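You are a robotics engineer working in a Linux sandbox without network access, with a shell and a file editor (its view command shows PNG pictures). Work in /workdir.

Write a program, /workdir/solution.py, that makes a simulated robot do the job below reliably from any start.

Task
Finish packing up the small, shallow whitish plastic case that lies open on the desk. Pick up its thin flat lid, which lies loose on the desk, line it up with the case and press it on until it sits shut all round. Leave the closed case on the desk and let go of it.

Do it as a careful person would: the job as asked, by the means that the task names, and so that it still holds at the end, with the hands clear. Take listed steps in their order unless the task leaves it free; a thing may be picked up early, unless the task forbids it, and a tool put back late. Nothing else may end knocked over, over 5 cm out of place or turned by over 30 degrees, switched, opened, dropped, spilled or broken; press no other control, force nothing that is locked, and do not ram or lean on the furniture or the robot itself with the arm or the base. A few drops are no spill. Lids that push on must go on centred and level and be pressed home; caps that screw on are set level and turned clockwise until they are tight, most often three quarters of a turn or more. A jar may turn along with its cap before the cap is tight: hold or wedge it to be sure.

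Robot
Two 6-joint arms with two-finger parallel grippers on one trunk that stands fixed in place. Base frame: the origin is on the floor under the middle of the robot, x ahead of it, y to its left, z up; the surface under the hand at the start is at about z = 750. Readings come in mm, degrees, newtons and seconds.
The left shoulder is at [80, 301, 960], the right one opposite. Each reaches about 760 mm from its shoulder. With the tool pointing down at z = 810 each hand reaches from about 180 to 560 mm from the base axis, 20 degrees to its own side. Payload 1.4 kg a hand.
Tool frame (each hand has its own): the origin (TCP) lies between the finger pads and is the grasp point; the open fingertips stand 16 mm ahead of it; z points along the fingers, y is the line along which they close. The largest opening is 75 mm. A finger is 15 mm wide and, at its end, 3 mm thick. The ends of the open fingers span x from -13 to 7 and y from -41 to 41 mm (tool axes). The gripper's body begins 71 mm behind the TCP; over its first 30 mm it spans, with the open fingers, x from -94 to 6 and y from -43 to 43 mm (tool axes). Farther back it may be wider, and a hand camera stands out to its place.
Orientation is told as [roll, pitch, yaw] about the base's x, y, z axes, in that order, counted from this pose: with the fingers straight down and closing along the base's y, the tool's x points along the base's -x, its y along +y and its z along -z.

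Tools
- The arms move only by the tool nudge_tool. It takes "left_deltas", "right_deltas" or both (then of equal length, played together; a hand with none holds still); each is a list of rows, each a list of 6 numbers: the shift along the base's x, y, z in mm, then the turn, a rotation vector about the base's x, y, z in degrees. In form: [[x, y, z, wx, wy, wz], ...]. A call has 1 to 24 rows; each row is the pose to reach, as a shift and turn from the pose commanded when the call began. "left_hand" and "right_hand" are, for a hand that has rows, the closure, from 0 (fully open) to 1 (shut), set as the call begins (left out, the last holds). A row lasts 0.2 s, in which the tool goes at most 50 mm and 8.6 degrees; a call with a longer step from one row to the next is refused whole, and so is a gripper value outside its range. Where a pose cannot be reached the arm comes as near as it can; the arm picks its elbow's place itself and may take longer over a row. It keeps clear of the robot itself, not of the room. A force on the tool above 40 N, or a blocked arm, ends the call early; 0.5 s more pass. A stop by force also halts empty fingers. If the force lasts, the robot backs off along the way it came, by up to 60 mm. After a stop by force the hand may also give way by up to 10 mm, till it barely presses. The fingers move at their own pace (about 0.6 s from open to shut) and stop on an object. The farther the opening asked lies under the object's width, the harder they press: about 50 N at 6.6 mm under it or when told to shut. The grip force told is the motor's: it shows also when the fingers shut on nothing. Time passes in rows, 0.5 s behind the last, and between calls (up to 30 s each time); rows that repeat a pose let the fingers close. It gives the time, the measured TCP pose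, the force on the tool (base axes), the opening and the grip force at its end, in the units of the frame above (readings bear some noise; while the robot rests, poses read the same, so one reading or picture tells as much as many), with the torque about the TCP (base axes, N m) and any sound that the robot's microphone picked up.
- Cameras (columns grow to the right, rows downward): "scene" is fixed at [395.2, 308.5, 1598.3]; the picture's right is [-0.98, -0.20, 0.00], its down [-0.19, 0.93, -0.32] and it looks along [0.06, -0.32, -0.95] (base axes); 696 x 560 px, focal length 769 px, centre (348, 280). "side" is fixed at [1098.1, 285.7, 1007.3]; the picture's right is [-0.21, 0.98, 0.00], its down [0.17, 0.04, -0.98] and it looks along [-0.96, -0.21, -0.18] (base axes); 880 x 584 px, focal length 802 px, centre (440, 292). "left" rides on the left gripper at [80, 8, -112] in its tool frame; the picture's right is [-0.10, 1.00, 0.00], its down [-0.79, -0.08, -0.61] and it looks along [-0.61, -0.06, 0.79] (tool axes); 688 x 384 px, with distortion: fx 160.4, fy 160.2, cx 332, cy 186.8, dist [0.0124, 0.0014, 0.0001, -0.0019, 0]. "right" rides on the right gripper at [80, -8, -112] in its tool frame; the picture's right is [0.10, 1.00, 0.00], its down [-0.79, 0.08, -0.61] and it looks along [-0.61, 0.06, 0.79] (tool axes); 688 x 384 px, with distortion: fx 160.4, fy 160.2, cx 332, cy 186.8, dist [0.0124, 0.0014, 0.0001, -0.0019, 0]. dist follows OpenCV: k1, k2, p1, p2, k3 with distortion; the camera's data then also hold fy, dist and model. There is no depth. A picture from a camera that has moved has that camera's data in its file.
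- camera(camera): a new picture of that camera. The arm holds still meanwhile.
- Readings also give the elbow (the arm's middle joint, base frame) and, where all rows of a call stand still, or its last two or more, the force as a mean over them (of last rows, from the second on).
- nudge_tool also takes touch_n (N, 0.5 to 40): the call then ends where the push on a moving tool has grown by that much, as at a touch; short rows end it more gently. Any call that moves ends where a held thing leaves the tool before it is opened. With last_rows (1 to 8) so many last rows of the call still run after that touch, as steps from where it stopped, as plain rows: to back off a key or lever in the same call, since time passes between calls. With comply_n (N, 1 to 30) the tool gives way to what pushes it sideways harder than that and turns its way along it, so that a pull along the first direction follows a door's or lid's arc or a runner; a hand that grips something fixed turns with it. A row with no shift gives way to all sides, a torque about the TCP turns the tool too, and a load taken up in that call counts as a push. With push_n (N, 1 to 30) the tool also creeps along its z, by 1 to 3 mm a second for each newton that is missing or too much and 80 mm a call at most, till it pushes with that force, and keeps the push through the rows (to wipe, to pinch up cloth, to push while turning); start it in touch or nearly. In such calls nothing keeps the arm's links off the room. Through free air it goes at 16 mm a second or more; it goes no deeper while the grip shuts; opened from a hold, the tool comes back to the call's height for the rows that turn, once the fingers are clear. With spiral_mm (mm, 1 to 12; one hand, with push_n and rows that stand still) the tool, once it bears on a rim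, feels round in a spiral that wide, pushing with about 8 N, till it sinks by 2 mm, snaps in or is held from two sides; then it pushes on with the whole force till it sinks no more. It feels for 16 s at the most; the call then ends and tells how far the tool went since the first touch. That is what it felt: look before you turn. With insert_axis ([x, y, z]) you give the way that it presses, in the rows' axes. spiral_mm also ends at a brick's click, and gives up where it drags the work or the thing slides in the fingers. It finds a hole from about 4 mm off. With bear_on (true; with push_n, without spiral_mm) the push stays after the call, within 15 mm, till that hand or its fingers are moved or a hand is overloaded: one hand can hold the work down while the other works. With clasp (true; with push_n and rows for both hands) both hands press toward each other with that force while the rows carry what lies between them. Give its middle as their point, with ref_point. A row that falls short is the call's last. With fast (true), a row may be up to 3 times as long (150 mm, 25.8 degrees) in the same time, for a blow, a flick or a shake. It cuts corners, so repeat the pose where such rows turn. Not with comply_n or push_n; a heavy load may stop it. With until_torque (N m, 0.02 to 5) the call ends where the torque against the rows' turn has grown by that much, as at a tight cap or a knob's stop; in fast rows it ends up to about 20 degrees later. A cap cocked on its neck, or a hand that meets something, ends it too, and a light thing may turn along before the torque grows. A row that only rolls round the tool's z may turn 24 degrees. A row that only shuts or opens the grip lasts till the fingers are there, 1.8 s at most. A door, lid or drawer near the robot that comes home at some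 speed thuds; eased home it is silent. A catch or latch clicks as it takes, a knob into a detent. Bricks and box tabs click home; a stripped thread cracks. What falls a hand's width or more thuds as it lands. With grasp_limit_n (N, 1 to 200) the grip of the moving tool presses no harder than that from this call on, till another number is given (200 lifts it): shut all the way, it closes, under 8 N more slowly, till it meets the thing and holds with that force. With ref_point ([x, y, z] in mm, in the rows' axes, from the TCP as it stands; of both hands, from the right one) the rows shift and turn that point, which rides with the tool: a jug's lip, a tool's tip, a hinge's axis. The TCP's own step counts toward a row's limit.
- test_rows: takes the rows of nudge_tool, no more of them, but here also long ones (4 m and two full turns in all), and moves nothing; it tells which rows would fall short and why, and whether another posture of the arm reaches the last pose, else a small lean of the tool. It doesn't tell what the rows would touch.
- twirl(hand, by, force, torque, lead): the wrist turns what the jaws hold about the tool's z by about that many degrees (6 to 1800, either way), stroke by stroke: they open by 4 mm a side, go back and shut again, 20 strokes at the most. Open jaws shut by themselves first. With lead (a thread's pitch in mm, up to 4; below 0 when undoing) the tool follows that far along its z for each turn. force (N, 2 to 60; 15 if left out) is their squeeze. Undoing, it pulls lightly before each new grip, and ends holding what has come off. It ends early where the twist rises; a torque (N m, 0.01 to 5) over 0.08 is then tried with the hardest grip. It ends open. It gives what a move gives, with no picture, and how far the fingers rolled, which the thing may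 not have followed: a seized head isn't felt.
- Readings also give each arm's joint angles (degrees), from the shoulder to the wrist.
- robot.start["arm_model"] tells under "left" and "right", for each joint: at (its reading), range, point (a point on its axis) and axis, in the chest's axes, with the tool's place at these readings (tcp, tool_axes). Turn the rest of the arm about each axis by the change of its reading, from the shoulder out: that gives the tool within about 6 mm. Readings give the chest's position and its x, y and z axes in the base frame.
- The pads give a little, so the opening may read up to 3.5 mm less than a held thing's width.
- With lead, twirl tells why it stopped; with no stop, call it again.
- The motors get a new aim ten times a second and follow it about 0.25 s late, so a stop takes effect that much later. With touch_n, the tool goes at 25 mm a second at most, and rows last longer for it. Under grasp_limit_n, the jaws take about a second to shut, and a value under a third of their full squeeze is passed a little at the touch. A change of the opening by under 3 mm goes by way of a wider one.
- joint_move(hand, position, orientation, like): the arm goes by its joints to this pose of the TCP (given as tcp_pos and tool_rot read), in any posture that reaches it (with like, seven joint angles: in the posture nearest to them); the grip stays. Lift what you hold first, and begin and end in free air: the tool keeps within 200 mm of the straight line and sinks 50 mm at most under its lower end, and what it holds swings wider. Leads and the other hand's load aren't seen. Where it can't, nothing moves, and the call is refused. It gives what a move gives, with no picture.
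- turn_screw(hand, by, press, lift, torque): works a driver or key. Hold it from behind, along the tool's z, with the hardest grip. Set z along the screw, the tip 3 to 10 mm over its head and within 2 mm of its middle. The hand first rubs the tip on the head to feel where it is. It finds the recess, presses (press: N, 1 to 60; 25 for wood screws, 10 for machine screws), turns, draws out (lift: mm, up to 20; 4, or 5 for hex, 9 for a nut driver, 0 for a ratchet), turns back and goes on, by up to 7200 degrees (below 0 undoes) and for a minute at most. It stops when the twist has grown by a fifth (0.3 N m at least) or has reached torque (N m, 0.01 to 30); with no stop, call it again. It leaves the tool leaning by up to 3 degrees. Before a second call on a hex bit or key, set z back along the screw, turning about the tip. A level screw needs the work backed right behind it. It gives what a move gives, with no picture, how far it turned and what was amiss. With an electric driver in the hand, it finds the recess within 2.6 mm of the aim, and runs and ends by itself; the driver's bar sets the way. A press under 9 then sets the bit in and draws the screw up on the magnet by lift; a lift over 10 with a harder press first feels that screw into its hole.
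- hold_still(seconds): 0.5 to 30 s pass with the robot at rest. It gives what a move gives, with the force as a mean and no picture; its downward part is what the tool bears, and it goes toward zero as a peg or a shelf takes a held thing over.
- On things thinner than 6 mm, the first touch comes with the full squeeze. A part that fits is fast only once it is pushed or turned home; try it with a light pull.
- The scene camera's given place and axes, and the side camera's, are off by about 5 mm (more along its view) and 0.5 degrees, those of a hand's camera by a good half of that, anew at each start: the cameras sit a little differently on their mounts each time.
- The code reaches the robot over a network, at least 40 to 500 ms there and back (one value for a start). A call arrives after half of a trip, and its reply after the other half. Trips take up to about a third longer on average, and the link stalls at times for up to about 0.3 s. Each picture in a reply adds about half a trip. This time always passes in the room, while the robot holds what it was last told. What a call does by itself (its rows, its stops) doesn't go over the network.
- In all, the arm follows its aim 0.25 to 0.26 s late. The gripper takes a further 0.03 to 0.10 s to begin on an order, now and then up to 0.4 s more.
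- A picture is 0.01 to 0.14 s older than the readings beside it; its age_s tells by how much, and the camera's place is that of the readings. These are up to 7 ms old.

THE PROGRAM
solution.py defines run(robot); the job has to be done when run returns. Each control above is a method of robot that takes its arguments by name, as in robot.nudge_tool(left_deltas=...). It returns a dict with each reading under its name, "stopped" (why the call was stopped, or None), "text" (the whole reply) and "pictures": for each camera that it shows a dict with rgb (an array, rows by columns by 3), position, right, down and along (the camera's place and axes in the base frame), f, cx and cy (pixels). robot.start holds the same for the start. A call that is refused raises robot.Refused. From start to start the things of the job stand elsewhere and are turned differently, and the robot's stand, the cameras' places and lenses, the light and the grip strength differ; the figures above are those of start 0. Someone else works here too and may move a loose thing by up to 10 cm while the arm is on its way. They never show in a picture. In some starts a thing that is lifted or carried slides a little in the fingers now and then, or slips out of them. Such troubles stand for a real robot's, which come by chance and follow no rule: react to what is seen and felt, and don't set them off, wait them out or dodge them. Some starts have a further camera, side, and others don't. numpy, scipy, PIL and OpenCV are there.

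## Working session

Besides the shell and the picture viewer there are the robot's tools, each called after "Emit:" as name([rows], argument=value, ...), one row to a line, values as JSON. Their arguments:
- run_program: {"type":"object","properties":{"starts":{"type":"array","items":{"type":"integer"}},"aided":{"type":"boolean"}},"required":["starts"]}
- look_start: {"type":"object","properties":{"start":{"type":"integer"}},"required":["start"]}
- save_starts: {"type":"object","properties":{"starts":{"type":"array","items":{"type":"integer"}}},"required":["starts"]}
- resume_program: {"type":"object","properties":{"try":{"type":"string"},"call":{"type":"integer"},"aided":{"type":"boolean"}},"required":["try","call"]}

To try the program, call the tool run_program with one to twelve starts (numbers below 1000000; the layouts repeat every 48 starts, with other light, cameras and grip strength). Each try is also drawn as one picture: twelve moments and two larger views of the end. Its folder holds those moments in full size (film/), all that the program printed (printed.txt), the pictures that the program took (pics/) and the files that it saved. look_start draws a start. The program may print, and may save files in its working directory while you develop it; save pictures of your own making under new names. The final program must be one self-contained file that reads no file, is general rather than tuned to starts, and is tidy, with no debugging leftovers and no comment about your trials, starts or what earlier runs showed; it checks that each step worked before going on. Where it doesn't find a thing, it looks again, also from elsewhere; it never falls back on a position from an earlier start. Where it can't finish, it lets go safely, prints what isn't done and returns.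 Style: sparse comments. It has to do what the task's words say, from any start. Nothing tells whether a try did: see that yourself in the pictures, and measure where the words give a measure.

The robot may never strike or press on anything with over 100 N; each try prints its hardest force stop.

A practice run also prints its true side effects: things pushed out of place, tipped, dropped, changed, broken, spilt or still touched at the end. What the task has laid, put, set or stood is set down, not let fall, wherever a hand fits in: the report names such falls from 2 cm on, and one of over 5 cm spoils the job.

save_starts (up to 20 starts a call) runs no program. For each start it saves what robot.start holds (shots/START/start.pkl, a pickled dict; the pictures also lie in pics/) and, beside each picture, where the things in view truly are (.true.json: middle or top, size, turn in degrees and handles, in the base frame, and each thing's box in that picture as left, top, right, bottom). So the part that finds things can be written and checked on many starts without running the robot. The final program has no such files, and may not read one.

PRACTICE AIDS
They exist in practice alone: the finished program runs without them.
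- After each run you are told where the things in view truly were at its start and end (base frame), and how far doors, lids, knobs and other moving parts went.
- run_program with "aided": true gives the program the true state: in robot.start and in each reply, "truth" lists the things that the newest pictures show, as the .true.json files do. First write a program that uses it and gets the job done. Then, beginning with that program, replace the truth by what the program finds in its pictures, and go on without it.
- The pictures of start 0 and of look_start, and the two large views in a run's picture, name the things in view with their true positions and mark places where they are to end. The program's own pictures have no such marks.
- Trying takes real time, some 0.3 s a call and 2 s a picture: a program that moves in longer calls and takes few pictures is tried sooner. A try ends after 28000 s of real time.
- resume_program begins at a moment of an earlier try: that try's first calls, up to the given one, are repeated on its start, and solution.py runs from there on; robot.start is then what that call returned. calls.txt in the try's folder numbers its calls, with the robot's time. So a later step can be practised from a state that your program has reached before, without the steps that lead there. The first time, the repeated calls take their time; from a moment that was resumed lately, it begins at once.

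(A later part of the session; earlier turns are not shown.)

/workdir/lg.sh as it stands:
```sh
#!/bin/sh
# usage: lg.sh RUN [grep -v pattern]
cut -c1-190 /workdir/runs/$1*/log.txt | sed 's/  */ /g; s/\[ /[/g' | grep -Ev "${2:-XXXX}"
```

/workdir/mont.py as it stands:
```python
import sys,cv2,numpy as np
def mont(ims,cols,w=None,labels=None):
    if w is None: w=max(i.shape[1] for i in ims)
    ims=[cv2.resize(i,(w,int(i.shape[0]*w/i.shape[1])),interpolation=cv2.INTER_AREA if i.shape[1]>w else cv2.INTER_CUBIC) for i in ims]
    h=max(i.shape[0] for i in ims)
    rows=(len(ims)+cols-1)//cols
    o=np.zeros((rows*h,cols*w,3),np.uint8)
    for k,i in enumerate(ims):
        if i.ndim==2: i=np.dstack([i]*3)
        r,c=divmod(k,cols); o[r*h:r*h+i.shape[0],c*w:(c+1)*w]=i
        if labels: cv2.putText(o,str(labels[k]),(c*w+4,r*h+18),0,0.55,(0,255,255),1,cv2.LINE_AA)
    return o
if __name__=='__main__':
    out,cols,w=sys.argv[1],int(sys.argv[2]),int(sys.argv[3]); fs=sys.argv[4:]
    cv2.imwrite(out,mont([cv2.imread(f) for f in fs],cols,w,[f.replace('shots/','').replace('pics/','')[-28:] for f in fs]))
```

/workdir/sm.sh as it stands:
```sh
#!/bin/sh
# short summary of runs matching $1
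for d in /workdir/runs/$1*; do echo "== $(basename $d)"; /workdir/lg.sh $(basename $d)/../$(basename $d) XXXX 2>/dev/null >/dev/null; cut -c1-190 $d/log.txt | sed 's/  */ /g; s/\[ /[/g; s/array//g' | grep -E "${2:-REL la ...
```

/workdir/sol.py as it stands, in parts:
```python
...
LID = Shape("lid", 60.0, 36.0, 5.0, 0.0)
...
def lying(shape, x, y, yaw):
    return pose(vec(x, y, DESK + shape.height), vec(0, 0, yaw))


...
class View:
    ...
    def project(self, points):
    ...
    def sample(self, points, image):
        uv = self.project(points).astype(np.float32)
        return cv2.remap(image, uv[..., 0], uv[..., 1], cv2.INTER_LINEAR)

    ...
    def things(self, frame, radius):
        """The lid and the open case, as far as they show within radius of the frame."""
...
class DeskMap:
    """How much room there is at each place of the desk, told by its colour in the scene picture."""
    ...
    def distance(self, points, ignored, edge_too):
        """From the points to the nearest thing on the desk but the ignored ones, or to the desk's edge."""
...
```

```bash
cd /workdir && ./sm.sh 024 'REL land|SNAP|SETBACK|relocate|direct|drag|!!|survey|TRUTH|down|lean' | sed 's/755. , //; s/762. , //'
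```

```text
== 024_start1
survey {'lid': ([430.6, -85.1, 45. ]), 'case': ([676.9, 22.7, 130. ])}
drag case
 lean 49 0
 lean 52 30
 lean 52 30
 lean 49 0
 lean 49 0
 lean 52 30
 lean 52 30
 lean 49 0
 lean 49 0
 lean 52 30
 lean 52 30
 lean 49 0
 lean 49 0
 lean 52 30
 lean 52 30
 lean 49 0
 lean 49 0
 lean 49 0
 lean 49 0
 down [1.6 -0.6 -0.6 -0.2 -0.4 0. ]
 TRUTH [([685.0, 20.0, 756.0], -49.0, 0)]
 TRUTH [([671.0, 26.0, 756.0], -47.0, 0), ([438.0, -85.0, 752.0], -135.0, 0)]
survey {'lid': ([430.6, -85.1, 45. ]), 'case': ([663.2, 28.9, 132. ])}
relocate case left [2. 45. -9.] [435. 0. 762.] 178.67471932194164
 down [1. -1. -11.3 -0.1 -0.5 0.1] tilt 46.0
survey {'lid': ([430.6, -85.1, 45. ]), 'case': ([435., -3., 762., 0.])}
direct right [0. 6. -0.] 10
 down [-1.6 -1.1 -3.3 -0.3 0.5 0. ] tilt 6.0
 REL land [0.6 -1.3 -0.4] [-0.3 0.1 0.2] TRUE [-0. 1. 0.5] yaw 1 tilt 1 case [444 -5 756]
SNAP True 14
survey {'lid': ([436., -6., 755., 0.])}
== 024_start26
survey {'lid': ([504.1, -15.8, 45. ]), 'case': ([730.5, 96.3, 100. ])}
drag case
 lean 56 45
 lean 60 65
 lean 60 65
 lean 60 65
 lean 60 65
 lean 60 65
 lean 60 65
 lean 60 65
 lean 60 65
 down [4.8 -1.5 7.4 -0.3 -1.4 -0.1]
 TRUTH [([741.0, 98.0, 756.0], 97.0, 0)]
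 TRUTH [([720.0, 103.0, 756.0], 97.0, 0), ([509.0, -14.0, 752.0], -135.0, 0)]
survey {'lid': ([504.1, -15.8, 45. ]), 'case': ([715.2, 100.7, 95. ])}
drag case
 lean 49 0
 lean 56 45
 lean 56 45
 lean 56 45
 lean 56 45
 lean 56 45
 lean 56 45
 lean 56 45
 lean 56 45
 down [3.7 -2.7 5.2 -0.4 -1.1 -0.1]
 TRUTH [([724.0, 103.0, 760.0], 97.0, 14), ([509.0, -14.0, 752.0], -135.0, 0)]
 TRUTH [([703.0, 109.0, 756.0], 96.0, 0), ([509.0, -14.0, 752.0], -135.0, 0)]
survey {'lid': ([504.1, -15.8, 45. ]), 'case': ([697.6, 106.2, 95. ])}
drag case
 lean 49 0
 lean 52 30
 lean 52 30
 lean 52 30
 lean 52 30
 lean 52 30
 lean 52 30
 lean 52 30
 lean 52 30
 down [5. -1.6 5.7 -0.5 -1.4 -0. ]
 TRUTH [([708.0, 108.0, 756.0], 97.0, 0), ([509.0, -14.0, 752.0], -135.0, 0)]
 TRUTH [([689.0, 113.0, 756.0], 98.0, 0), ([509.0, -14.0, 752.0], -135.0, 0)]
survey {'lid': ([504.1, -15.8, 45. ]), 'case': ([684. , 111.9, 98. ])}
drag case
 lean 44 0
 lean 49 0
 lean 49 0
 lean 49 0
 lean 49 0
 lean 49 0
 lean 49 0
 down [2.6 -2.3 -0.5 -0.3 -0.9 -0.2]
 TRUTH [([694.0, 113.0, 756.0], 99.0, 0), ([509.0, -14.0, 752.0], -135.0, 0)]
 TRUTH [([669.0, 120.0, 756.0], 98.0, 0), ([509.0, -14.0, 752.0], -135.0, 0)]
survey {'lid': ([504.1, -15.8, 45. ]), 'case': ([664.7, 118.2, 100. ])}
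relocate case left [3. 45. -4.5] [525. 75. 762.] 64.17417617376985
 down [1. -0.3 -10.6 0.2 -0.2 -0. ] tilt 45.0
survey {'lid': ([504.1, -15.8, 45. ]), 'case': ([531.5, 78.7, 65. ])}
direct left [3. 20. -0.] 36
 down [-1.2 -0.2 -1.3 0.1 0.2 -0.1] tilt 20.0
 REL land [-1.9 -1.2 -2.9] [0.2 0.5 -0.3] TRUE [-3.6 0.5 -0.5] yaw 0 tilt 4 case [537 81 756]
SNAP False 20
 REL land [0.5 0.2 -2.9] [0. -0.1 0. ] TRUE [-2.7 0.9 0.5] yaw -1 tilt 3 case [539 80 756]
SNAP True 14
survey {'lid': ([537.3, 79.4, 65. ])}
== 024_start29
survey {'lid': ([512.6, -8.7, 45. ]), 'case': ([739.8, 68.1, 75. ])}
drag case
 lean 60 65
 lean 60 65
 lean 60 65
 lean 60 65
 lean 60 65
 lean 60 65
 lean 60 65
 down [3.1 -1.3 1.8 -0.3 -0.7 -0. ]
 TRUTH [([736.0, 58.0, 756.0], -106.0, 0)]
 TRUTH [([707.0, 65.0, 765.0], -105.0, 36), ([509.0, -14.0, 752.0], -135.0, 0)]
survey {'lid': ([512.6, -8.7, 45. ]), 'case': ([713.5, 74.1, 75. ])}
drag case
 lean 52 30
 lean 56 45
 lean 56 45
 lean 56 45
 lean 56 45
 lean 56 45
 lean 56 45
 down [3.6 -0.9 0.4 -0.4 -0.9 0.1]
 TRUTH [([710.0, 65.0, 756.0], -105.0, 0), ([509.0, -14.0, 752.0], -135.0, 0)]
 TRUTH [([681.0, 75.0, 762.0], -106.0, 21), ([509.0, -14.0, 752.0], -135.0, 0)]
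survey {'lid': ([512.6, -8.7, 45. ]), 'case': ([684. , 84.1, 75. ])}
relocate case left [3. 45. -4.5] [540. -90. 762.] 43.60933679685661
 down [1. 0.5 -11.9 -0.2 -0.4 -0.1] tilt 45.0
survey {'lid': ([512.6, -8.7, 45. ]), 'case': ([542.3, -97.8, 45. ])}
direct right [0. 18. -0.] 21
 down [0.8 -1.5 -2.7 0.1 -0.1 -0.1] tilt 18.0
 REL land [-0.8 1.2 -1.1] [0.1 0.3 -0. ] TRUE [-2.9 2.7 0.5] yaw 1 tilt 1 case [539 -103 756]
SNAP False 20
 REL land [-3.2 1.5 -1.7] [0.4 0.2 0.1] TRUE [-3.6 2. 0.5] yaw 0 tilt 1 case [539 -103 756]
SNAP False 20
 REL land [-0.8 1.1 -0.3] [0. 0.1 -0. ] TRUE [0.7 -0.7 0.5] yaw -1 tilt 1 case [537 -104 756]
SNAP True 14
survey {'lid': ([543.7, -97.8, 45. ])}
== 024_start31
survey {'lid': ([543.7, -46.9, 45. ]), 'case': ([747.4, 173.4, 10. ])}
drag case
 lean 56 45
 lean 56 45
 lean 56 45
 lean 56 45
 lean 56 45
 lean 56 45
 lean 56 45
 down [3.6 1.2 0.7 -0.2 -1. 0.2]
 TRUTH [([747.0, 171.0, 756.0], 10.0, 0), ([544.0, -49.0, 752.0], -135.0, 0)]
 TRUTH [([726.0, 174.0, 756.0], 7.0, 0), ([544.0, -49.0, 752.0], -135.0, 0)]
survey {'lid': ([543.7, -46.9, 45. ]), 'case': ([726.5, 177. , 7. ])}
drag case
 lean 52 30
 lean 52 30
 lean 52 30
 lean 52 30
 lean 52 30
 lean 52 30
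 lean 52 30
 down [3.2 -1.1 1.9 -0.2 -0.9 -0.1]
 TRUTH [([726.0, 174.0, 756.0], 7.0, 0), ([544.0, -49.0, 752.0], -135.0, 0)]
 TRUTH [([707.0, 177.0, 756.0], 5.0, 0), ([544.0, -49.0, 752.0], -135.0, 0)]
survey {'lid': ([543.7, -46.9, 45. ]), 'case': ([706.2, 180.2, 5. ])}
drag case
 lean 49 0
 lean 49 0
 lean 49 0
 lean 49 0
 lean 49 0
 lean 49 0
 lean 49 0
 down [4.4 -0.4 3.2 -0.3 -1. -0.1]
 TRUTH [([707.0, 177.0, 756.0], 5.0, 0), ([544.0, -49.0, 752.0], -135.0, 0)]
 TRUTH [([691.0, 180.0, 756.0], 5.0, 0), ([544.0, -49.0, 752.0], -135.0, 0)]
survey {'lid': ([543.7, -46.9, 45. ]), 'case': ([690.9, 182.9, 5. ])}
relocate case left [0. 42. -6.] [510. 75. 762.] -26.573404946260325
 down [1.4 0.9 -9.9 -0.2 -0.5 0.1] tilt 42.0
survey {'lid': ([543.7, -46.9, 45. ]), 'case': ([512.9, 67.4, 158. ])}
SETBACK there is no place to work at
survey {'lid': ([543.7, -46.9, 45. ]), 'case': ([512. , 67.8, 158. ])}
SETBACK there is no place to work at
survey {'lid': ([543.7, -46.9, 45. ]), 'case': ([512.9, 67.4, 158. ])}
SETBACK there is no place to work at
survey {'lid': ([543.7, -46.9, 45. ]), 'case': ([512. , 67.8, 158. ])}
SETBACK there is no place to work at
== 024_start7
survey {'lid': ([478. , -43.3, 45. ]), 'case': ([723.5, 57.6, 65. ])}
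drag case
 lean 56 45
 lean 52 30
 lean 52 30
 lean 52 30
 lean 52 30
 lean 52 30
 lean 52 30
 down [1.9 -0.6 0.1 0. -0.3 0.1]
 TRUTH [([718.0, 52.0, 756.0], 66.0, 0)]
 TRUTH [([693.0, 61.0, 766.0], 67.0, 43), ([474.0, -49.0, 752.0], -135.0, 0)]
survey {'lid': ([478. , -43.3, 45. ]), 'case': ([698.6, 65.8, 68. ])}
drag case
 lean 49 0
 lean 49 0
 lean 49 0
 lean 49 0
 lean 49 0
 lean 49 0
 lean 49 0
 down [1.4 -1.9 -1.1 -0.1 -0.2 -0.1]
 TRUTH [([694.0, 60.0, 756.0], 67.0, 0), ([474.0, -49.0, 752.0], -135.0, 0)]
 TRUTH [([668.0, 70.0, 767.0], 66.0, 46), ([474.0, -49.0, 752.0], -135.0, 0)]
survey {'lid': ([478. , -43.3, 45. ]), 'case': ([672.4, 75.8, 68. ])}
relocate case left [3. 39. -1.5] [465. 60. 762.] 41.625635501428015
 !! ['stopped in row 9 (left hand): the force on the tool passed its limit at 40 N (the readings are from after the stop); the commanded pose is now the measured one']
SETBACK the left arm was stopped: stopped in row 9 (left hand): the force on the tool passed its limit at 40 N (the readings are from after the stop); the commanded pose is now the measured 
survey {'lid': ([478. , -43.3, 45. ]), 'case': ([672.4, 75.8, 68. ])}
relocate case left [3. 42. -3.] [480. 60. 762.] 40.59342959315381
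 down [-0.2 0.4 -13.6 -0.1 0. 0. ] tilt 42.0
survey {'lid': ([478. , -43.3, 45. ]), 'case': ([480.2, 62.7, 40. ])}
direct right [0. 24. -0.] 25
 down [-1.1 -0.7 0.5 -0.5 0.8 -0.1] tilt 24.0
 REL land [-0. -1.4 0.4] [-0.2 0.4 -0. ] TRUE [0. -0. 0.5] yaw 0 tilt 1 case [477 56 756]
SNAP True 14
survey {'lid': ([481.5, 61.1, 40. ])}
```

```bash
cd /workdir && ./lg.sh 024_start7 | sed -n '/drag case/,$p' | grep -v lean | sed -n '8,20p;36,60p' | cut -c1-120; cat > vs.py <<'E'
import pickle,sys,cv2,glob,numpy as np
from mont import mont
from sol import View
ims=[];lab=[]
for r in sys.argv[1].split(','):
    P=pickle.load(open(glob.glob(f'runs/{r}*/pics.pkl')[0],'rb'))
    for i,cam,st in P:
        if cam=='side':
            p=st['pictures']['side'];u,v=View(p).project(np.array(st['left_tcp_pos'])+[15,0,-5]).astype(int)
            ims.append(p['rgb'][max(0,v-70):v+50,max(0,u-100):u+100,::-1]);lab.append(f'{r[-2:]}:{i}')
cv2.imwrite('v/c.png',mont(ims,4,320,lab))
E
python3 vs.py 024_start7,024_start29,024_start26
```

```text
 [pic 2 left t22.1]
 sight case rough 0.95 q 1.0 [718.2 48.3 761.9] [0.2 -0.3 66.7]
 off [0.9 -0.7 -46.4 0.4 0. 0. ] level 1
 l t25.4 [725.1 45.5 794.2] lag [1.6 0.9 12.7 -0.8 -0.5 0.2] Fz 2.3 op 0.3
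 [pic 3 left t25.4]
 sight case rough 0.93 q 1.0 [717.9 47.6 761.8] [-0. -0.3 66.7]
 off [-1.7 -0.1 -32.3 0.6 0.4 -0.1] level 0
 l t30.3 [725.3 44.7 752.1] lag [2.4 0.6 11.5 -0.4 -0.2 0.2] Fz 1.5 op 0.3
 down [1.9 -0.6 0.1 0. -0.3 0.1]
 [pic 4 side t30.3]
 TRUTH [([718.0, 52.0, 756.0], 66.0, 0)]
 l t34.2 [688.2 60. 755.7] lag [2.8 -1.8 -0.4 -0.2 -0.2 0.4] Fz -1.9 op 0.3
 [pic 5 side t34.2]
 off [0.2 -0.4 -40.2 -0.2 -0.9 0. ] level 1
 l t62.0 [697.1 53.8 784.4] lag [0.8 1. 7.6 -0.5 0.1 0.2] Fz 1.5 op 0.3
 [pic 9 left t62.0]
 sight case rough 0.98 q 1.0 [692.9 55. 761.6] [-0.3 0. 68.5]
 off [1.3 -0.8 -22.7 -0.4 -0.8 -0.1] level 0
 l t66.4 [699.8 51. 750.9] lag [5.2 -1.1 15. -0.2 -0.9 0.3] Fz 2.6 op 0.3
 down [1.4 -1.9 -1.1 -0.1 -0.2 -0.1]
 [pic 10 side t66.4]
 TRUTH [([694.0, 60.0, 756.0], 67.0, 0), ([474.0, -49.0, 752.0], -135.0, 0)]
 l t70.4 [663. 66.7 753.4] lag [3.1 -1. -1.3 -0.1 -0.4 0.2] Fz -0.6 op 0.3
 [pic 11 side t70.4]
 TRUTH [([668.0, 70.0, 767.0], 66.0, 46), ([474.0, -49.0, 752.0], -135.0, 0)]
 l t73.5 [662.1 68.1 788.3] lag [-3.3 2.5 -14.7 0.6 1.3 0.3] Fz -3.4 op 0.3
 l t75.5 [628.1 81. 858. ] lag [1.9 -0.9 -7. 0. 0.1 -0. ] Fz -0.2 op 0.3
 l t80.1 [275.9 449.8 939.4] lag [3. 0.6 -0.6 0. 0.3 -0.4] Fz 1.1 op 0.3
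 [pic 12 scene t80.1]
survey {'lid': array([478. , -43.3, 755. , 45. ]), 'case': array([672.4, 75.8, 762. , 68. ])}
 cost case 71.9
relocate case left [3. 39. -1.5] [465. 60. 762.] 41.625635501428015
 l t92.4 [657.9 81.9 871.3] lag [-2.2 1.6 6.3 -0. -0.1 0.4] Fz -0.8 op 74.3
 l t94.1 [671.7 76.9 849.8] lag [0.7 0.5 7.8 -0.3 -0.8 0.4] Fz -0.3 op 74.3
 [pic 13 left t94.1]
 sight case rough 0.67 q 0.94 [669.8 65.8 760.4] [0.8 0. 67.2]
 off [-2.6 -11.4 -89.3 0.9 1.2 -1.1] level 2
 l t97.8 [670.1 64.4 812.4] lag [0.5 0.3 5.6 -0.2 -0.1 0.3] Fz -0.2 op 74.3
```

View /workdir/v/c.png

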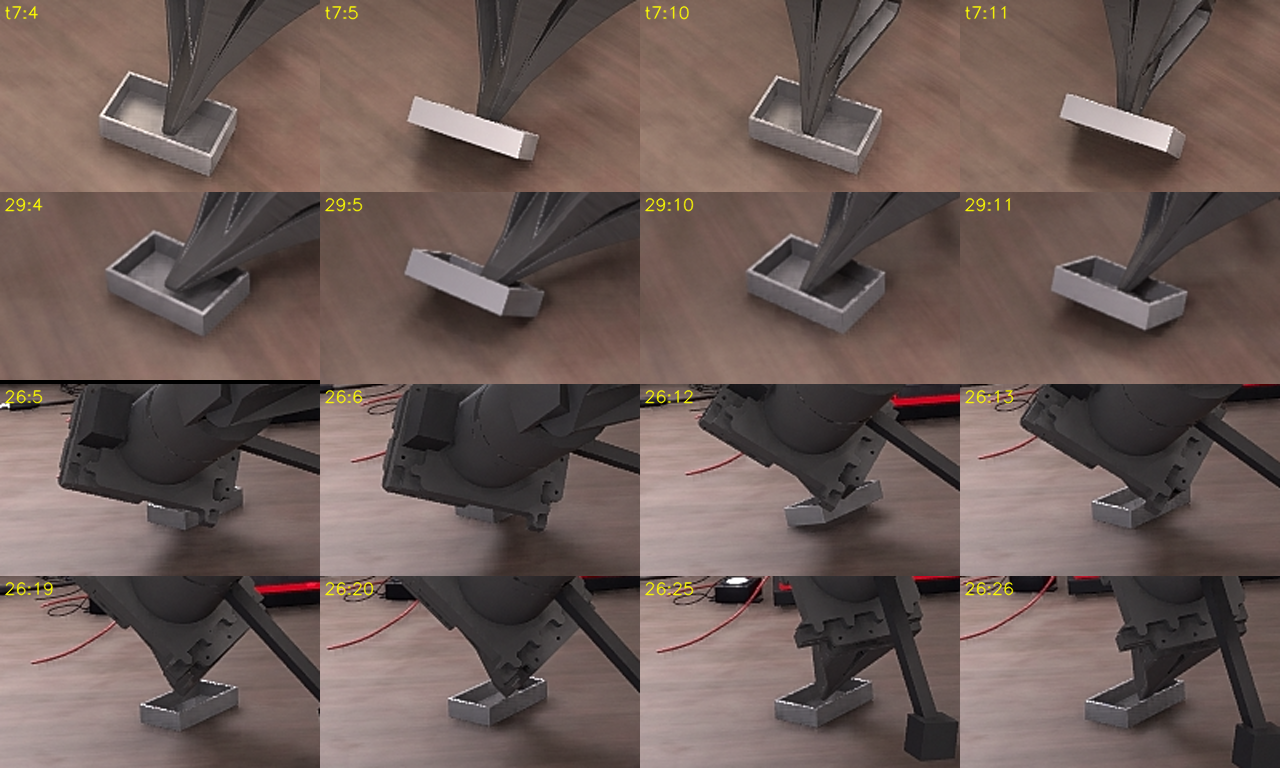

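```bash
cd /workdir && ./lg.sh 024_start7 | grep -B14 -A4 "!! \['stopped" | cut -c1-120; grep -n -i "force\|stop" runs/024_start7/calls.txt | cut -c1-200 | head -5; cat > t8.py <<'E'
import pickle,sys,glob,types
from sol import *
from mont import mont
ims=[]
for r,k in eval(sys.argv[1]):
    P=[p for p in pickle.load(open(glob.glob(f'runs/{r}*/pics.pkl')[0],'rb')) if p[1]=='scene']
    v=View(P[k][2]['pictures']['scene']);th=v.things(lying(LID,560,50,0),330);d=DeskMap(v,th)
    im=v.sample(d.cells,v.rgb)[...,::-1].copy();im[d.desk&~d.bare]*=[.5,.5,1.6];im[~d.desk]*=.5
    room=d.distance(d.cells,d.things,True);im[(room>50)&(room<54)]=(0,255,0)
    for y in (300,-300): im[np.abs(np.linalg.norm(d.cells[...,:2]-[60,y],axis=-1)-580)<1]=(255,255,0)
    ims.append(np.clip(im,0,255).astype(np.uint8)[::-1,::-1])
cv2.imwrite('v/c.png',mont(ims,3,420,list(range(len(ims)))))
E
python3 t8.py "[('024_start31',3),('024_start26',4),('021_start2',0),('023_start21',0),('024_start7',0),('021_start0',0)]"
```

```text
relocate case left [3. 39. -1.5] [465. 60. 762.] 41.625635501428015
 l t92.4 [657.9 81.9 871.3] lag [-2.2 1.6 6.3 -0. -0.1 0.4] Fz -0.8 op 74.3
 l t94.1 [671.7 76.9 849.8] lag [0.7 0.5 7.8 -0.3 -0.8 0.4] Fz -0.3 op 74.3
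 [pic 13 left t94.1]
 sight case rough 0.67 q 0.94 [669.8 65.8 760.4] [0.8 0. 67.2]
 off [-2.6 -11.4 -89.3 0.9 1.2 -1.1] level 2
 l t97.8 [670.1 64.4 812.4] lag [0.5 0.3 5.6 -0.2 -0.1 0.3] Fz -0.2 op 74.3
 [pic 14 left t97.8]
 sight case rough 0.99 q 1.0 [670.1 64.2 762.3] [0.2 -0.3 67.3]
 off [-1.5 0.1 -50.1 0.1 0. 0.1] level 1
 l t101.0 [666.9 66.1 783.9] lag [-1.4 3. -8.2 0.1 0.9 -0.2] Fz -1.4 op 74.3
 [pic 15 left t101.0]
 sight case rough 0.99 q 1.0 [670. 64.2 762.5] [-0.2 -0.4 67.8]
 off [1.5 -1.3 -21.4 -0.2 -1.2 0.6] level 0
 !! ['stopped in row 9 (left hand): the force on the tool passed its limit at 40 N (the readings are from after the stop
 l t105.1 [668.6 64.5 748.3] lag [3.6 0. 14.1 -0.5 -0.5 -0.2] Fz 0.8 op 74.3
SETBACK the left arm was stopped: stopped in row 9 (left hand): the force on the tool passed its limit at 40 N (the read
 l t107.6 [616.8 83.6 859.3] lag [2.7 -2. -5.7 0. 0.1 -0.1] Fz -0.2 op 74.3
 l t112.2 [275.4 448.9 938.7] lag [2.4 -0.4 -1.3 -0. 0. -0.3] Fz 1.2 op 74.3
```

View /workdir/v/c.png

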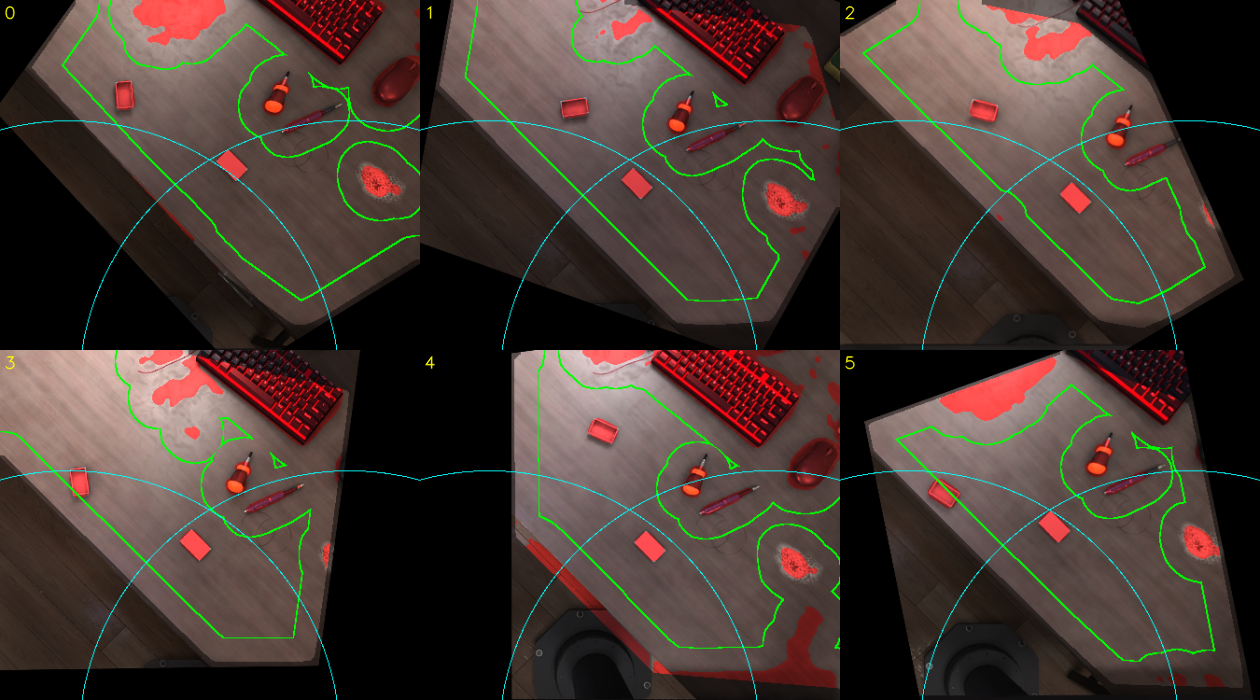

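```bash
cd /workdir && ls && cat build.sh && wc -l p1.py p2.py p3.py dev.py && cat p1.py
```

```text
__pycache__
a.txt
b.txt
build.sh
crops.py
dev.py
e1.py
e10.py
e11.py
e12.py
e13.py
e14.py
e2.py
e3.py
e4.py
e5.py
e6.py
e7.py
e8.py
e9.py
kin.py
lg.sh
lib0.py
lib1.py
mk.sh
mont.py
ortho_t.py
p1.py
p2.py
p3.py
pics
runs
shots
show.py
sm.sh
sol.py
solution.py
start0
t1.py
t2.py
t3.py
t4.py
t5.py
t6.py
t7.py
t8.py
v
vis0.py
vp.py
vs.py
vw.py
#!/bin/sh
cd /workdir
if [ "$1" = final ]; then cat p1.py p2.py p3.py | grep -v '#D$' > solution.py; else cat p1.py p2.py p3.py dev.py > solution.py; fi
cat p1.py p2.py p3.py | grep -v '#D$' > sol.py
  279 p1.py
  209 p2.py
  407 p3.py
   31 dev.py
  926 total
"""Closes the small plastic case: picks up the lid, leads it in corner first and presses it home."""
import re
from collections import namedtuple

import cv2
import numpy as np
from scipy.ndimage import map_coordinates
from scipy.optimize import least_squares
from scipy.spatial.transform import Rotation
from scipy.special import ndtr

# Lengths are in mm, angles in degrees. A thing's pose is that of the middle of its top, x along its length.
Shape = namedtuple("Shape", "name length width height wall")
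LID = Shape("lid", 60.0, 36.0, 5.0, 0.0)
CASE = Shape("case", 56.0, 34.0, 12.0, 2.0)
PLUG_DEPTH = 1.5
DESK = 750.0
UP = np.array([0.0, 0.0, 1.0])
ALL_YAWS = range(0, 180, 5)


class Setback(Exception):
    """A step did not work; the scene has to be looked at anew."""


# ---------------------------------------------------------------- geometry

def pose(p=(0, 0, 0), w=(0, 0, 0)):
    p, w = np.broadcast_arrays(np.asarray(p, float), np.asarray(w, float))
    T = np.zeros(p.shape[:-1] + (4, 4))
    T[..., :3, :3] = Rotation.from_rotvec(np.radians(w).reshape(-1, 3)).as_matrix().reshape(p.shape + (3,))
    T[..., :3, 3] = p
    T[..., 3, 3] = 1
    return T


def vec(*parts):
    return np.stack(np.broadcast_arrays(*parts), -1).astype(float)


def grid(*axes):
    return vec(*np.meshgrid(*axes, indexing="ij")).reshape(-1, len(axes))


def place(T):
    return T[..., :3, 3]


def turn(T):
    R = T[..., :3, :3]
    return np.degrees(Rotation.from_matrix(R.reshape(-1, 3, 3)).as_rotvec()).reshape(R.shape[:-1])


def heading(T):
    return np.degrees(np.arctan2(T[..., 1, 0], T[..., 0, 0]))


def wrap(angle, period=360):
    return (angle + period / 2) % period - period / 2


def apart(A, B):
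    return np.linalg.norm((place(A) - place(B))[..., :2], axis=-1)


def apply(T, points):
    return points @ np.swapaxes(T[..., :3, :3], -1, -2) + T[..., None, :3, 3]


def between(A, B):
    """Shift and rotation vector, in the base's axes, that lead from A to B."""
    return np.concatenate([place(B) - place(A), turn(B @ np.linalg.inv(A))], -1)


def moved(T, step):
    step = np.asarray(step, float)
    out = pose(w=step[..., 3:]) @ T
    out[..., :3, 3] = place(T) + step[..., :3]
    return out


def raised(T, height):
    return pose(vec(0, 0, height)) @ T


def lying(shape, x, y, yaw):
    return pose(vec(x, y, DESK + shape.height), vec(0, 0, yaw))


def slope(T):
    return np.degrees(np.arccos(np.clip(T[..., 2, 2], -1, 1)))


def corners(shape, margin=0.0):
    x, y = shape.length / 2 + margin, shape.width / 2 + margin
    return grid([-x, x], [-y, y], [0, -shape.height])


def outline(shape, step=4):
    """Points round the top (along the middle of the rim, if there is one) and their outward normals."""
    points, normals = [], []
    for normal in vec([1, -1, 0, 0], [0, 0, 1, -1], 0):
        size, run = (shape.length, shape.width) if normal[0] else (shape.width, shape.length)
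        count = int((run - 2 * shape.wall - 3) // step)
        for s in (np.arange(count) - (count - 1) / 2) * step:
            points.append(normal * (size - shape.wall) / 2 + np.cross(UP, normal) * s)
            normals.append(normal)
    return np.array(points), np.array(normals)


# ---------------------------------------------------------------- vision

def contrast(shape, inside, middle, outside, from_outside):
    """About 1 on a rim that is brighter than the wall in view, or on a bright plate's edge; else 0 or less."""
    bright, dark = (middle, outside if from_outside else inside) if shape.wall else (inside, outside)
    return np.tanh((bright - dark) / (0.06 * (bright + dark) + 3))


class View:
    def __init__(self, picture, correction=np.eye(4)):
        self.rgb = picture["rgb"].astype(np.float32)
        self.white = np.maximum(1.3 * self.rgb[..., 2] - 0.3 * self.rgb[..., 0], 0)
        axes = np.array([picture["right"], picture["down"], picture["along"]]).T
        self.pose = correction @ pose(picture["position"], turn(axes))
        self.focal = np.array([picture["f"], picture.get("fy", picture["f"])])
        self.centre = np.array([picture["cx"], picture["cy"]])
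        self.dist = picture.get("dist", np.zeros(5))

    def project(self, points):
        q = (points - place(self.pose)) @ self.pose[:3, :3]
        x, y = (np.clip(q[..., i] / np.maximum(q[..., 2], 1e-3), -5, 5) for i in (0, 1))
        k1, k2, p1, p2, k3 = self.dist
        r = x * x + y * y
        return self.centre + self.focal * vec(x * k + 2 * p1 * x * y + p2 * (r + 2 * x * x),
                                              y * k + p1 * (r + 2 * y * y) + 2 * p2 * x * y)

    def sample(self, points, image):
        uv = self.project(points).astype(np.float32)
        return cv2.remap(image, uv[..., 0], uv[..., 1], cv2.INTER_LINEAR)

    def uncovered(self, points, covers):
        seen = np.ones(len(points), bool)
        for cover in covers:
            hull = cv2.convexHull(self.project(cover).astype(np.float32))
            seen &= [cv2.pointPolygonTest(hull, tuple(uv), True) < -3 for uv in self.project(points).tolist()]
        return seen

    def sweep(self, shape, frame, radius, yaws=ALL_YAWS, count=1):
        """The likeliest poses of the shape in the frame's x-y plane, with their merits up to 1."""
        half = int(radius + shape.length * 0.6)
        span = np.arange(-half, half + 1.0)
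        plan = self.sample(apply(frame, vec(span, span[:, None], 0)), self.white)
        beyond = np.hypot(span, span[:, None]) > radius
        reach = 3 if shape.wall else 2
        found = []
        for yaw in yaws:
            turned = cv2.warpAffine(plan, cv2.getRotationMatrix2D((half, half), float(yaw), 1), plan.shape)
            eye = place(np.linalg.inv(frame @ pose(w=UP * yaw)) @ self.pose)
            total, worst = 0, 1
            for axis, size, run in ((1, shape.length, shape.width), (0, shape.width, shape.length)):
                order = 1 if axis else -1
                along, across = (1, int(run) - 7)[::order], (3, 1)[::order]
                image = cv2.blur(turned, across)
                for sign in (1, -1):
                    inside, outside = np.roll(image, sign * reach, axis), np.roll(image, -sign * reach, axis)
                    edge = cv2.blur(contrast(shape, inside, image, outside, sign * eye[1 - axis] > size / 2), along)
                    edge = cv2.dilate(edge, np.ones(across[::-1], np.uint8))
                    edge = np.roll(edge, -sign * int((size - shape.wall) / 2), axis)
                    total, worst = total + edge, np.minimum(worst, edge)
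            merit = (total / 4 + worst) / 2
            merit[beyond] = -1
            for _ in range(count):
                _, best, _, (u, v) = cv2.minMaxLoc(cv2.GaussianBlur(merit, (3, 3), 0.5))
                cv2.circle(merit, (u, v), 20, -1, -1)
                found.append((best, frame @ pose(w=UP * yaw) @ pose([u - half, v - half, 0])))
        kept = []
        for merit, T in sorted(found, key=lambda f: -f[0]):
            if all(apart(T, other) > 20 for _, other in kept):
                kept.append((merit, T))
        return kept[:count]

    def edges(self, shape, T, points, normals, reach):
        """Where the outline really runs near the points: pixels, unit normals and weights."""
        uv = self.project(apply(T, points))
        along = self.project(apply(T, points + np.cross(UP, normals))) - uv
        across = along[:, ::-1] * [1, -1] / np.linalg.norm(along, axis=1, keepdims=True)
        scale = ((self.project(apply(T, points + normals)) - uv) * across).sum(1)
        across *= np.sign(scale)[:, None]
        offsets = np.arange(-reach - 3, reach + 3.01, 0.1)
        at = (uv[:, None, None] + offsets[:, None, None] * across[:, None, None]
              + np.linspace(-1.5, 1.5, 4)[:, None] * along[:, None, None])
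        profiles = map_coordinates(self.white, [at[..., 1], at[..., 0]], order=3, mode="nearest").mean(2)
        windows = np.lib.stride_tricks.sliding_window_view(profiles, 61, axis=1)
        d = np.linspace(-3, 3, 61)
        shifts, weights = [], []
        facing_eye = ((place(np.linalg.inv(T) @ self.pose) - points) * normals).sum(1) > 0
        for window, px, from_outside in zip(windows, np.abs(scale), facing_eye):
            if shape.wall:
                a, b = ndtr((d + px * shape.wall / 2) / 0.8), ndtr((d - px * shape.wall / 2) / 0.8)
                basis = vec(1 - a, a - b, b)
                levels = window @ np.linalg.pinv(basis).T
                ridge = a - b - (a - b).mean()
                first = max(0, (window @ ridge).argmax() - 10)
                best = first + ((window - levels @ basis.T) ** 2).sum(1)[first:first + 21].argmin()
                levels = levels[best]
            else:
                best = (window[:, 25] - window[:, 35]).argmax()
                levels = window[best, [15, 30, 45]]
            shifts.append(offsets[best + 30])
            weights.append(np.clip(contrast(shape, *np.maximum(levels, 0), from_outside), 0, 1))
        return uv + np.array(shifts)[:, None] * across, across, np.array(weights)

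    def fit(self, shape, start, spread, prior=None, covers=(), reaches=(3, 2, 1.5, 1)):
        """Refines a pose; spread tells how far it may lie from the prior, in the thing's own axes."""
        prior = start if prior is None else prior
        every, outward = outline(shape)
        offset = np.linalg.inv(prior) @ start
        x = np.r_[place(offset), turn(offset)]
        for reach in reaches:
            T = prior @ pose(x[:3], x[3:])
            seen = self.uncovered(apply(T, every), covers)
            if seen.sum() < 6:
                return T, 0.0
            pixels, across, weights = self.edges(shape, T, every[seen], outward[seen], reach)

            def misfit(x):
                error = self.project(apply(prior @ pose(x[:3], x[3:]), every[seen])) - pixels
                return (error * across).sum(1)

            x = x + least_squares(lambda dx: np.r_[misfit(x + dx) * weights, 0.3 * (x + dx) / spread], np.zeros(6),
                                  loss="soft_l1", f_scale=0.3, ftol=1e-4).x
        return prior @ pose(x[:3], x[3:]), float(np.mean(weights * (np.abs(misfit(x)) < 0.7)))

    def things(self, frame, radius):
        """The lid and the open case, as far as they show within radius of the frame."""
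        found = {}
        for merit, T in self.sweep(LID, frame, radius, count=4):
            if merit > 0.8:
                rim, case = self.sweep(CASE, raised(T, CASE.height - LID.height), 16, range(-6, 7, 3))[0]
                if rim > 0.5:
                    found.setdefault(CASE, case)
                elif merit > 0.88:
                    found.setdefault(LID, T)
        return found


class DeskMap:
    """How much room there is at each place of the desk, told by its colour in the scene picture."""
    CELL = 2.0

    def __init__(self, view, things):
        self.origin = np.array([150.0, -450.0])
        self.things = things
        self.cells = vec(*np.meshgrid(np.arange(150, 900, self.CELL), np.arange(-450, 450, self.CELL),
                                      indexing="ij"), DESK)
        r, g, b = np.log(cv2.GaussianBlur(view.sample(self.cells, view.rgb), (0, 0), 2) + 8).transpose(2, 0, 1)
        colour = vec(r - b, g - (r + b) / 2, (r + g + b) / 3)
        nearest = np.min([np.linalg.norm(self.cells - place(T), axis=-1) for T in things.values()], 0)
        shown = view.sample(self.cells, np.ones_like(view.white)) > 0.99
        ring = shown & (nearest > 45) & (nearest < 75)
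        usual = np.median(colour[ring if ring.any() else shown], 0)
        bare = (np.abs(colour - usual) < [0.11, 0.035, 0.6]).all(-1).astype(np.uint8)
        _, labels = cv2.connectedComponents(cv2.medianBlur(bare, 7))
        self.bare = labels == 1 + np.bincount(labels.ravel(), minlength=2)[1:].argmax()
        hull = cv2.fillConvexPoly(np.zeros_like(bare), cv2.convexHull(np.argwhere(self.bare)[:, ::-1]), 1)
        self.desk = cv2.erode(hull, np.ones((9, 9), np.uint8)) > 0

    def distance(self, points, ignored, edge_too):
        """From the points to the nearest thing on the desk but the ignored ones, or to the desk's edge."""
        blocked = self.desk & ~self.bare
        for shape in ignored:
            local = apply(np.linalg.inv(self.things[shape]), self.cells)
            blocked &= (np.abs(local[..., :2]) > [shape.length / 2 + 14, shape.width / 2 + 14]).any(-1)
        if edge_too:
            blocked |= ~self.desk
        room = cv2.distanceTransform((~blocked).astype(np.uint8), cv2.DIST_L2, 5) * self.CELL
        index = np.moveaxis((points[..., :2] - self.origin) / self.CELL, -1, 0)
        return map_coordinates(room, index.reshape(2, -1), order=0, mode="nearest").reshape(index.shape[1:])
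```

```bash
cd /workdir && cat p2.py
```

```text
# ---------------------------------------------------------------- arms

TIP = np.array([5.0, 0.0, 16.0])
FINGERS_DOWN = pose(w=(0, 180, 0))
WIDEST = 75.0
JOINT_STIFFNESS = np.array([80.0, 80.0, 80.0, 10.0, 10.0, 10.0])  # N m / rad
JOINT_FRICTION = np.array([0.2, 0.75, 0.35, 0.35, 0.3, 0.3])  # how far each joint trails its command
LEAST_ELBOW_BEND = 28.0


def aim(azimuth, tilt, roll=0):
    """Hand turned to the azimuth, its fingers leaning that way by tilt."""
    return pose(w=vec(0, 0, azimuth)) @ pose(w=vec(0, -tilt, 0)) @ pose(w=vec(0, 0, roll)) @ FINGERS_DOWN


def line(poses, pace):
    rows = poses[:1]
    for goal in poses[1:]:
        step = between(rows[-1], goal)
        count = int(max(np.linalg.norm(step[:3]) / pace, np.linalg.norm(step[3:]) / min(6, pace / 1.5))) + 1
        rows += list(moved(rows[-1], np.linspace(0, 1, count + 1)[1:, None] * step))
    return np.array(rows)


class Link:
    def __init__(self, robot):
        self.robot = robot
        self.state = robot.start
        self.snapped = False

    def call(self, name, **arguments):
        try:
            reply = getattr(self.robot, name)(**arguments)
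        except self.robot.Refused as refusal:
            raise Setback(f"{name} was refused: {refusal}")
        self.state = {**self.state, **reply}
        for sound in re.findall("snap|pop", str(reply.get("heard"))):
            self.snapped = sound == "snap"
        dbg_call(name, arguments, self.state)  #D
        return reply


class Arm:
    """Hand poses are those of the point between the fingertips, corrected by what the hand's camera saw."""

    def __init__(self, link, side):
        self.link, self.side = link, side
        model = link.state["arm_model"][side]
        chest = pose(link.state["chest position"], turn(np.array(link.state["chest axes"]).T))
        self.used = np.linalg.norm(model["axis"], axis=1) > 0.5
        self.axes = np.array(model["axis"])[self.used] @ chest[:3, :3].T
        self.axes /= np.linalg.norm(self.axes, axis=1, keepdims=True)
        self.pivots = apply(chest, np.array(model["point"])[self.used])
        self.zero = np.array(model["at"])[self.used]
        self.limits = np.array(model["range"])[self.used].T + [[2], [-2]]
        self.limits[0, 2] = LEAST_ELBOW_BEND
        self.home = chest @ pose(model["tcp"], turn(np.array(model["tool_axes"]).T)) @ pose(TIP)
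        outward = 35 if side == "left" else -35
        self.rest = pose([*self.pivots[0, :2], DESK + 190], UP * outward) @ pose([260, 0, 0]) @ aim(0, 5)
        self.command = self.reading
        self.lean = np.eye(4)
        self.rise = 0.0

    def read(self, name):
        return self.link.state[f"{self.side}_{name}"]

    @property
    def reading(self):
        angles = Rotation.from_euler("xyz", self.read("tool_rot"), degrees=True).as_rotvec()
        return pose(self.read("tcp_pos"), np.degrees(angles)) @ FINGERS_DOWN @ pose(TIP)

    @property
    def hand(self):
        return raised(self.reading, self.rise) @ self.lean

    def as_read(self, T):
        return raised(T, -self.rise) @ np.linalg.inv(self.lean)

    def view(self):
        picture = self.link.call("camera", camera=self.side)["pictures"][self.side]
        return View(picture, self.hand @ np.linalg.inv(self.reading))

    def learn(self, shape, seen):
        """Corrects the hand's pose so that the thing seen lies level on the desk, and returns its pose."""
        hand = self.hand
        relative = np.linalg.inv(hand) @ seen
        axis = np.cross(seen[:3, 2], UP)
        hand = moved(hand, np.r_[0, 0, 0, np.degrees(axis)])
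        self.lean = pose(w=turn(np.linalg.inv(self.reading) @ hand))
        self.rise += DESK + shape.height - place(hand @ relative)[2]
        return self.hand @ relative

    def forward(self, q):
        T, axes, pivots = np.broadcast_to(np.eye(4), q.shape[:-1] + (4, 4)), [], []
        for axis, pivot, angle in zip(self.axes, self.pivots, np.moveaxis(q - self.zero, -1, 0)):
            axes.append(T[..., :3, :3] @ axis)
            pivots.append(T[..., :3, :3] @ pivot + place(T))
            T = T @ pose(pivot, axis * angle[..., None]) @ pose(-pivot)
        T, axes = T @ self.home, np.stack(axes, -2)
        return T, np.cross(axes, place(T)[..., None, :] - np.stack(pivots, -2)), axes

    def inverse(self, T, rounds=60):
        q = np.zeros(T.shape[:-2] + (6,)) + self.zero
        for _ in range(rounds):
            at, shifts, axes = self.forward(q)
            error = between(at, T) * np.repeat([1, np.radians(200)], 3)
            if np.abs(error).max() < 0.01:
                break
            J = np.concatenate([shifts, 200 * axes], -1)
            step = np.degrees(np.linalg.solve(J @ np.swapaxes(J, -1, -2) + 100 * np.eye(6), J @ error[..., None]))[..., 0]
            step /= np.maximum(1, np.abs(step).max(-1, keepdims=True) / 20)
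            q = np.clip(q + step, *self.limits)
        return q, np.linalg.norm(error, axis=-1)

    def bearing(self, T):
        x, y, _ = np.moveaxis(place(T) - self.pivots[0], -1, 0)
        return np.degrees(np.arctan2(y, x))

    def askew(self, T):
        """Angle between the way the hand faces and the arm's own direction."""
        return np.abs(wrap(np.degrees(np.arctan2(-T[..., 0, 1], T[..., 1, 1])) - self.bearing(T)))

    def outward(self, T, distance):
        return pose(place(pose(w=vec(0, 0, self.bearing(T))) @ pose([distance, 0, 0]))) @ T

    def reaches(self, T, margin):
        fits = np.array(self.askew(T) < 75)
        if fits.any():
            fits[fits] = self.inverse(self.outward(self.as_read(T), margin)[fits], 20)[1] < 1
        return fits

    def play(self, rows, opening=None, **options):
        if opening is not None:
            options[f"{self.side}_hand"] = float(np.clip(1 - opening / WIDEST, 0, 1))
        q, errors = self.inverse(np.array(rows))
        if errors.max() > 30:
            raise Setback(f"the {self.side} arm does not reach")
        rows = self.forward(q)[0]
        for first in range(0, len(rows), 24):
            part = rows[first:first + 24]
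            options[f"{self.side}_deltas"] = between(self.command @ pose(-TIP), part @ pose(-TIP)).tolist()
            reply = self.link.call("nudge_tool", **options)
            self.command = part[-1]
            dbg_arm(self)  #D
            if reply["stopped"]:
                self.command = self.reading
                raise Setback(f"the {self.side} arm was stopped: {reply['stopped']}")

    def move(self, *targets):
        rows = list(line([self.command, *map(self.as_read, targets)], 25))
        self.play(rows[1:] + rows[-1:])

    def guide(self, *targets, pace=8, push=0.0):
        """An exact move: the command leads each joint by its friction, and by enough to push straight down."""
        q = self.inverse(line([self.reading, *map(self.as_read, targets)], pace))[0]
        lead = self.inverse(self.command)[0] - q[0]
        rows = []
        for at, step in zip(q[1:], np.diff(q, axis=0)):
            lead = np.clip(np.clip(lead, -JOINT_FRICTION, JOINT_FRICTION) + 6 * step, -JOINT_FRICTION, JOINT_FRICTION)
            rows.append(self.forward(at + lead + self.windup(at, push))[0])
        self.play(rows + rows[-1:])

    def touch_down(self, target):
        """Lowers the hand until something holds it up, and tells how far above the target that is."""
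        for depth in (6, 12, 18):
            self.guide(raised(target, -depth), pace=5)
            height = place(self.hand)[2] - place(target)[2]
            if height > 3 - depth:
                break
        return height

    def windup(self, q, force):
        return np.degrees(self.forward(q)[1] @ (-force * UP) / 1000 / JOINT_STIFFNESS)

    def push_down(self, touching, force):
        q = self.inverse(touching)[0]
        self.move_joints(q + self.windup(q, force), least=5)

    def move_joints(self, q, least=1, **options):
        start = self.inverse(self.command)[0]
        path = self.forward(np.linspace(start, q, 21))[0]
        steps = between(path[:-1], path[1:])
        busiest = max(np.linalg.norm(steps[:, :3], axis=1).max() / 40, np.linalg.norm(steps[:, 3:], axis=1).max() / 7)
        rows = list(self.forward(np.linspace(start, q, max(least, int(20 * busiest) + 1) + 1)[1:])[0])
        self.play(rows + rows[-1:], **options)

    def aloft(self, T):
        height = max(0, DESK + 115 - place(T)[2])
        return self.outward(raised(T, height), -0.5 * height)

    def travel(self, target, **options):
        """A long move with an empty hand, well above the desk."""
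        if place(self.hand)[2] < DESK + 100:
            self.move(self.aloft(self.hand))
        self.move_joints(self.inverse(self.as_read(self.aloft(target)))[0], **options)
        if place(target)[2] < DESK + 115:
            self.move(target)

    def park(self):
        if np.linalg.norm(between(self.command, self.as_read(self.rest))) > 15:
            self.travel(self.rest)
        if np.linalg.norm(between(self.command, self.reading)) > 9:
            self.command = self.reading
            self.move(self.rest)

    def set_fingers(self, opening, **options):
        self.play([self.command] * 3, opening, **options)
```

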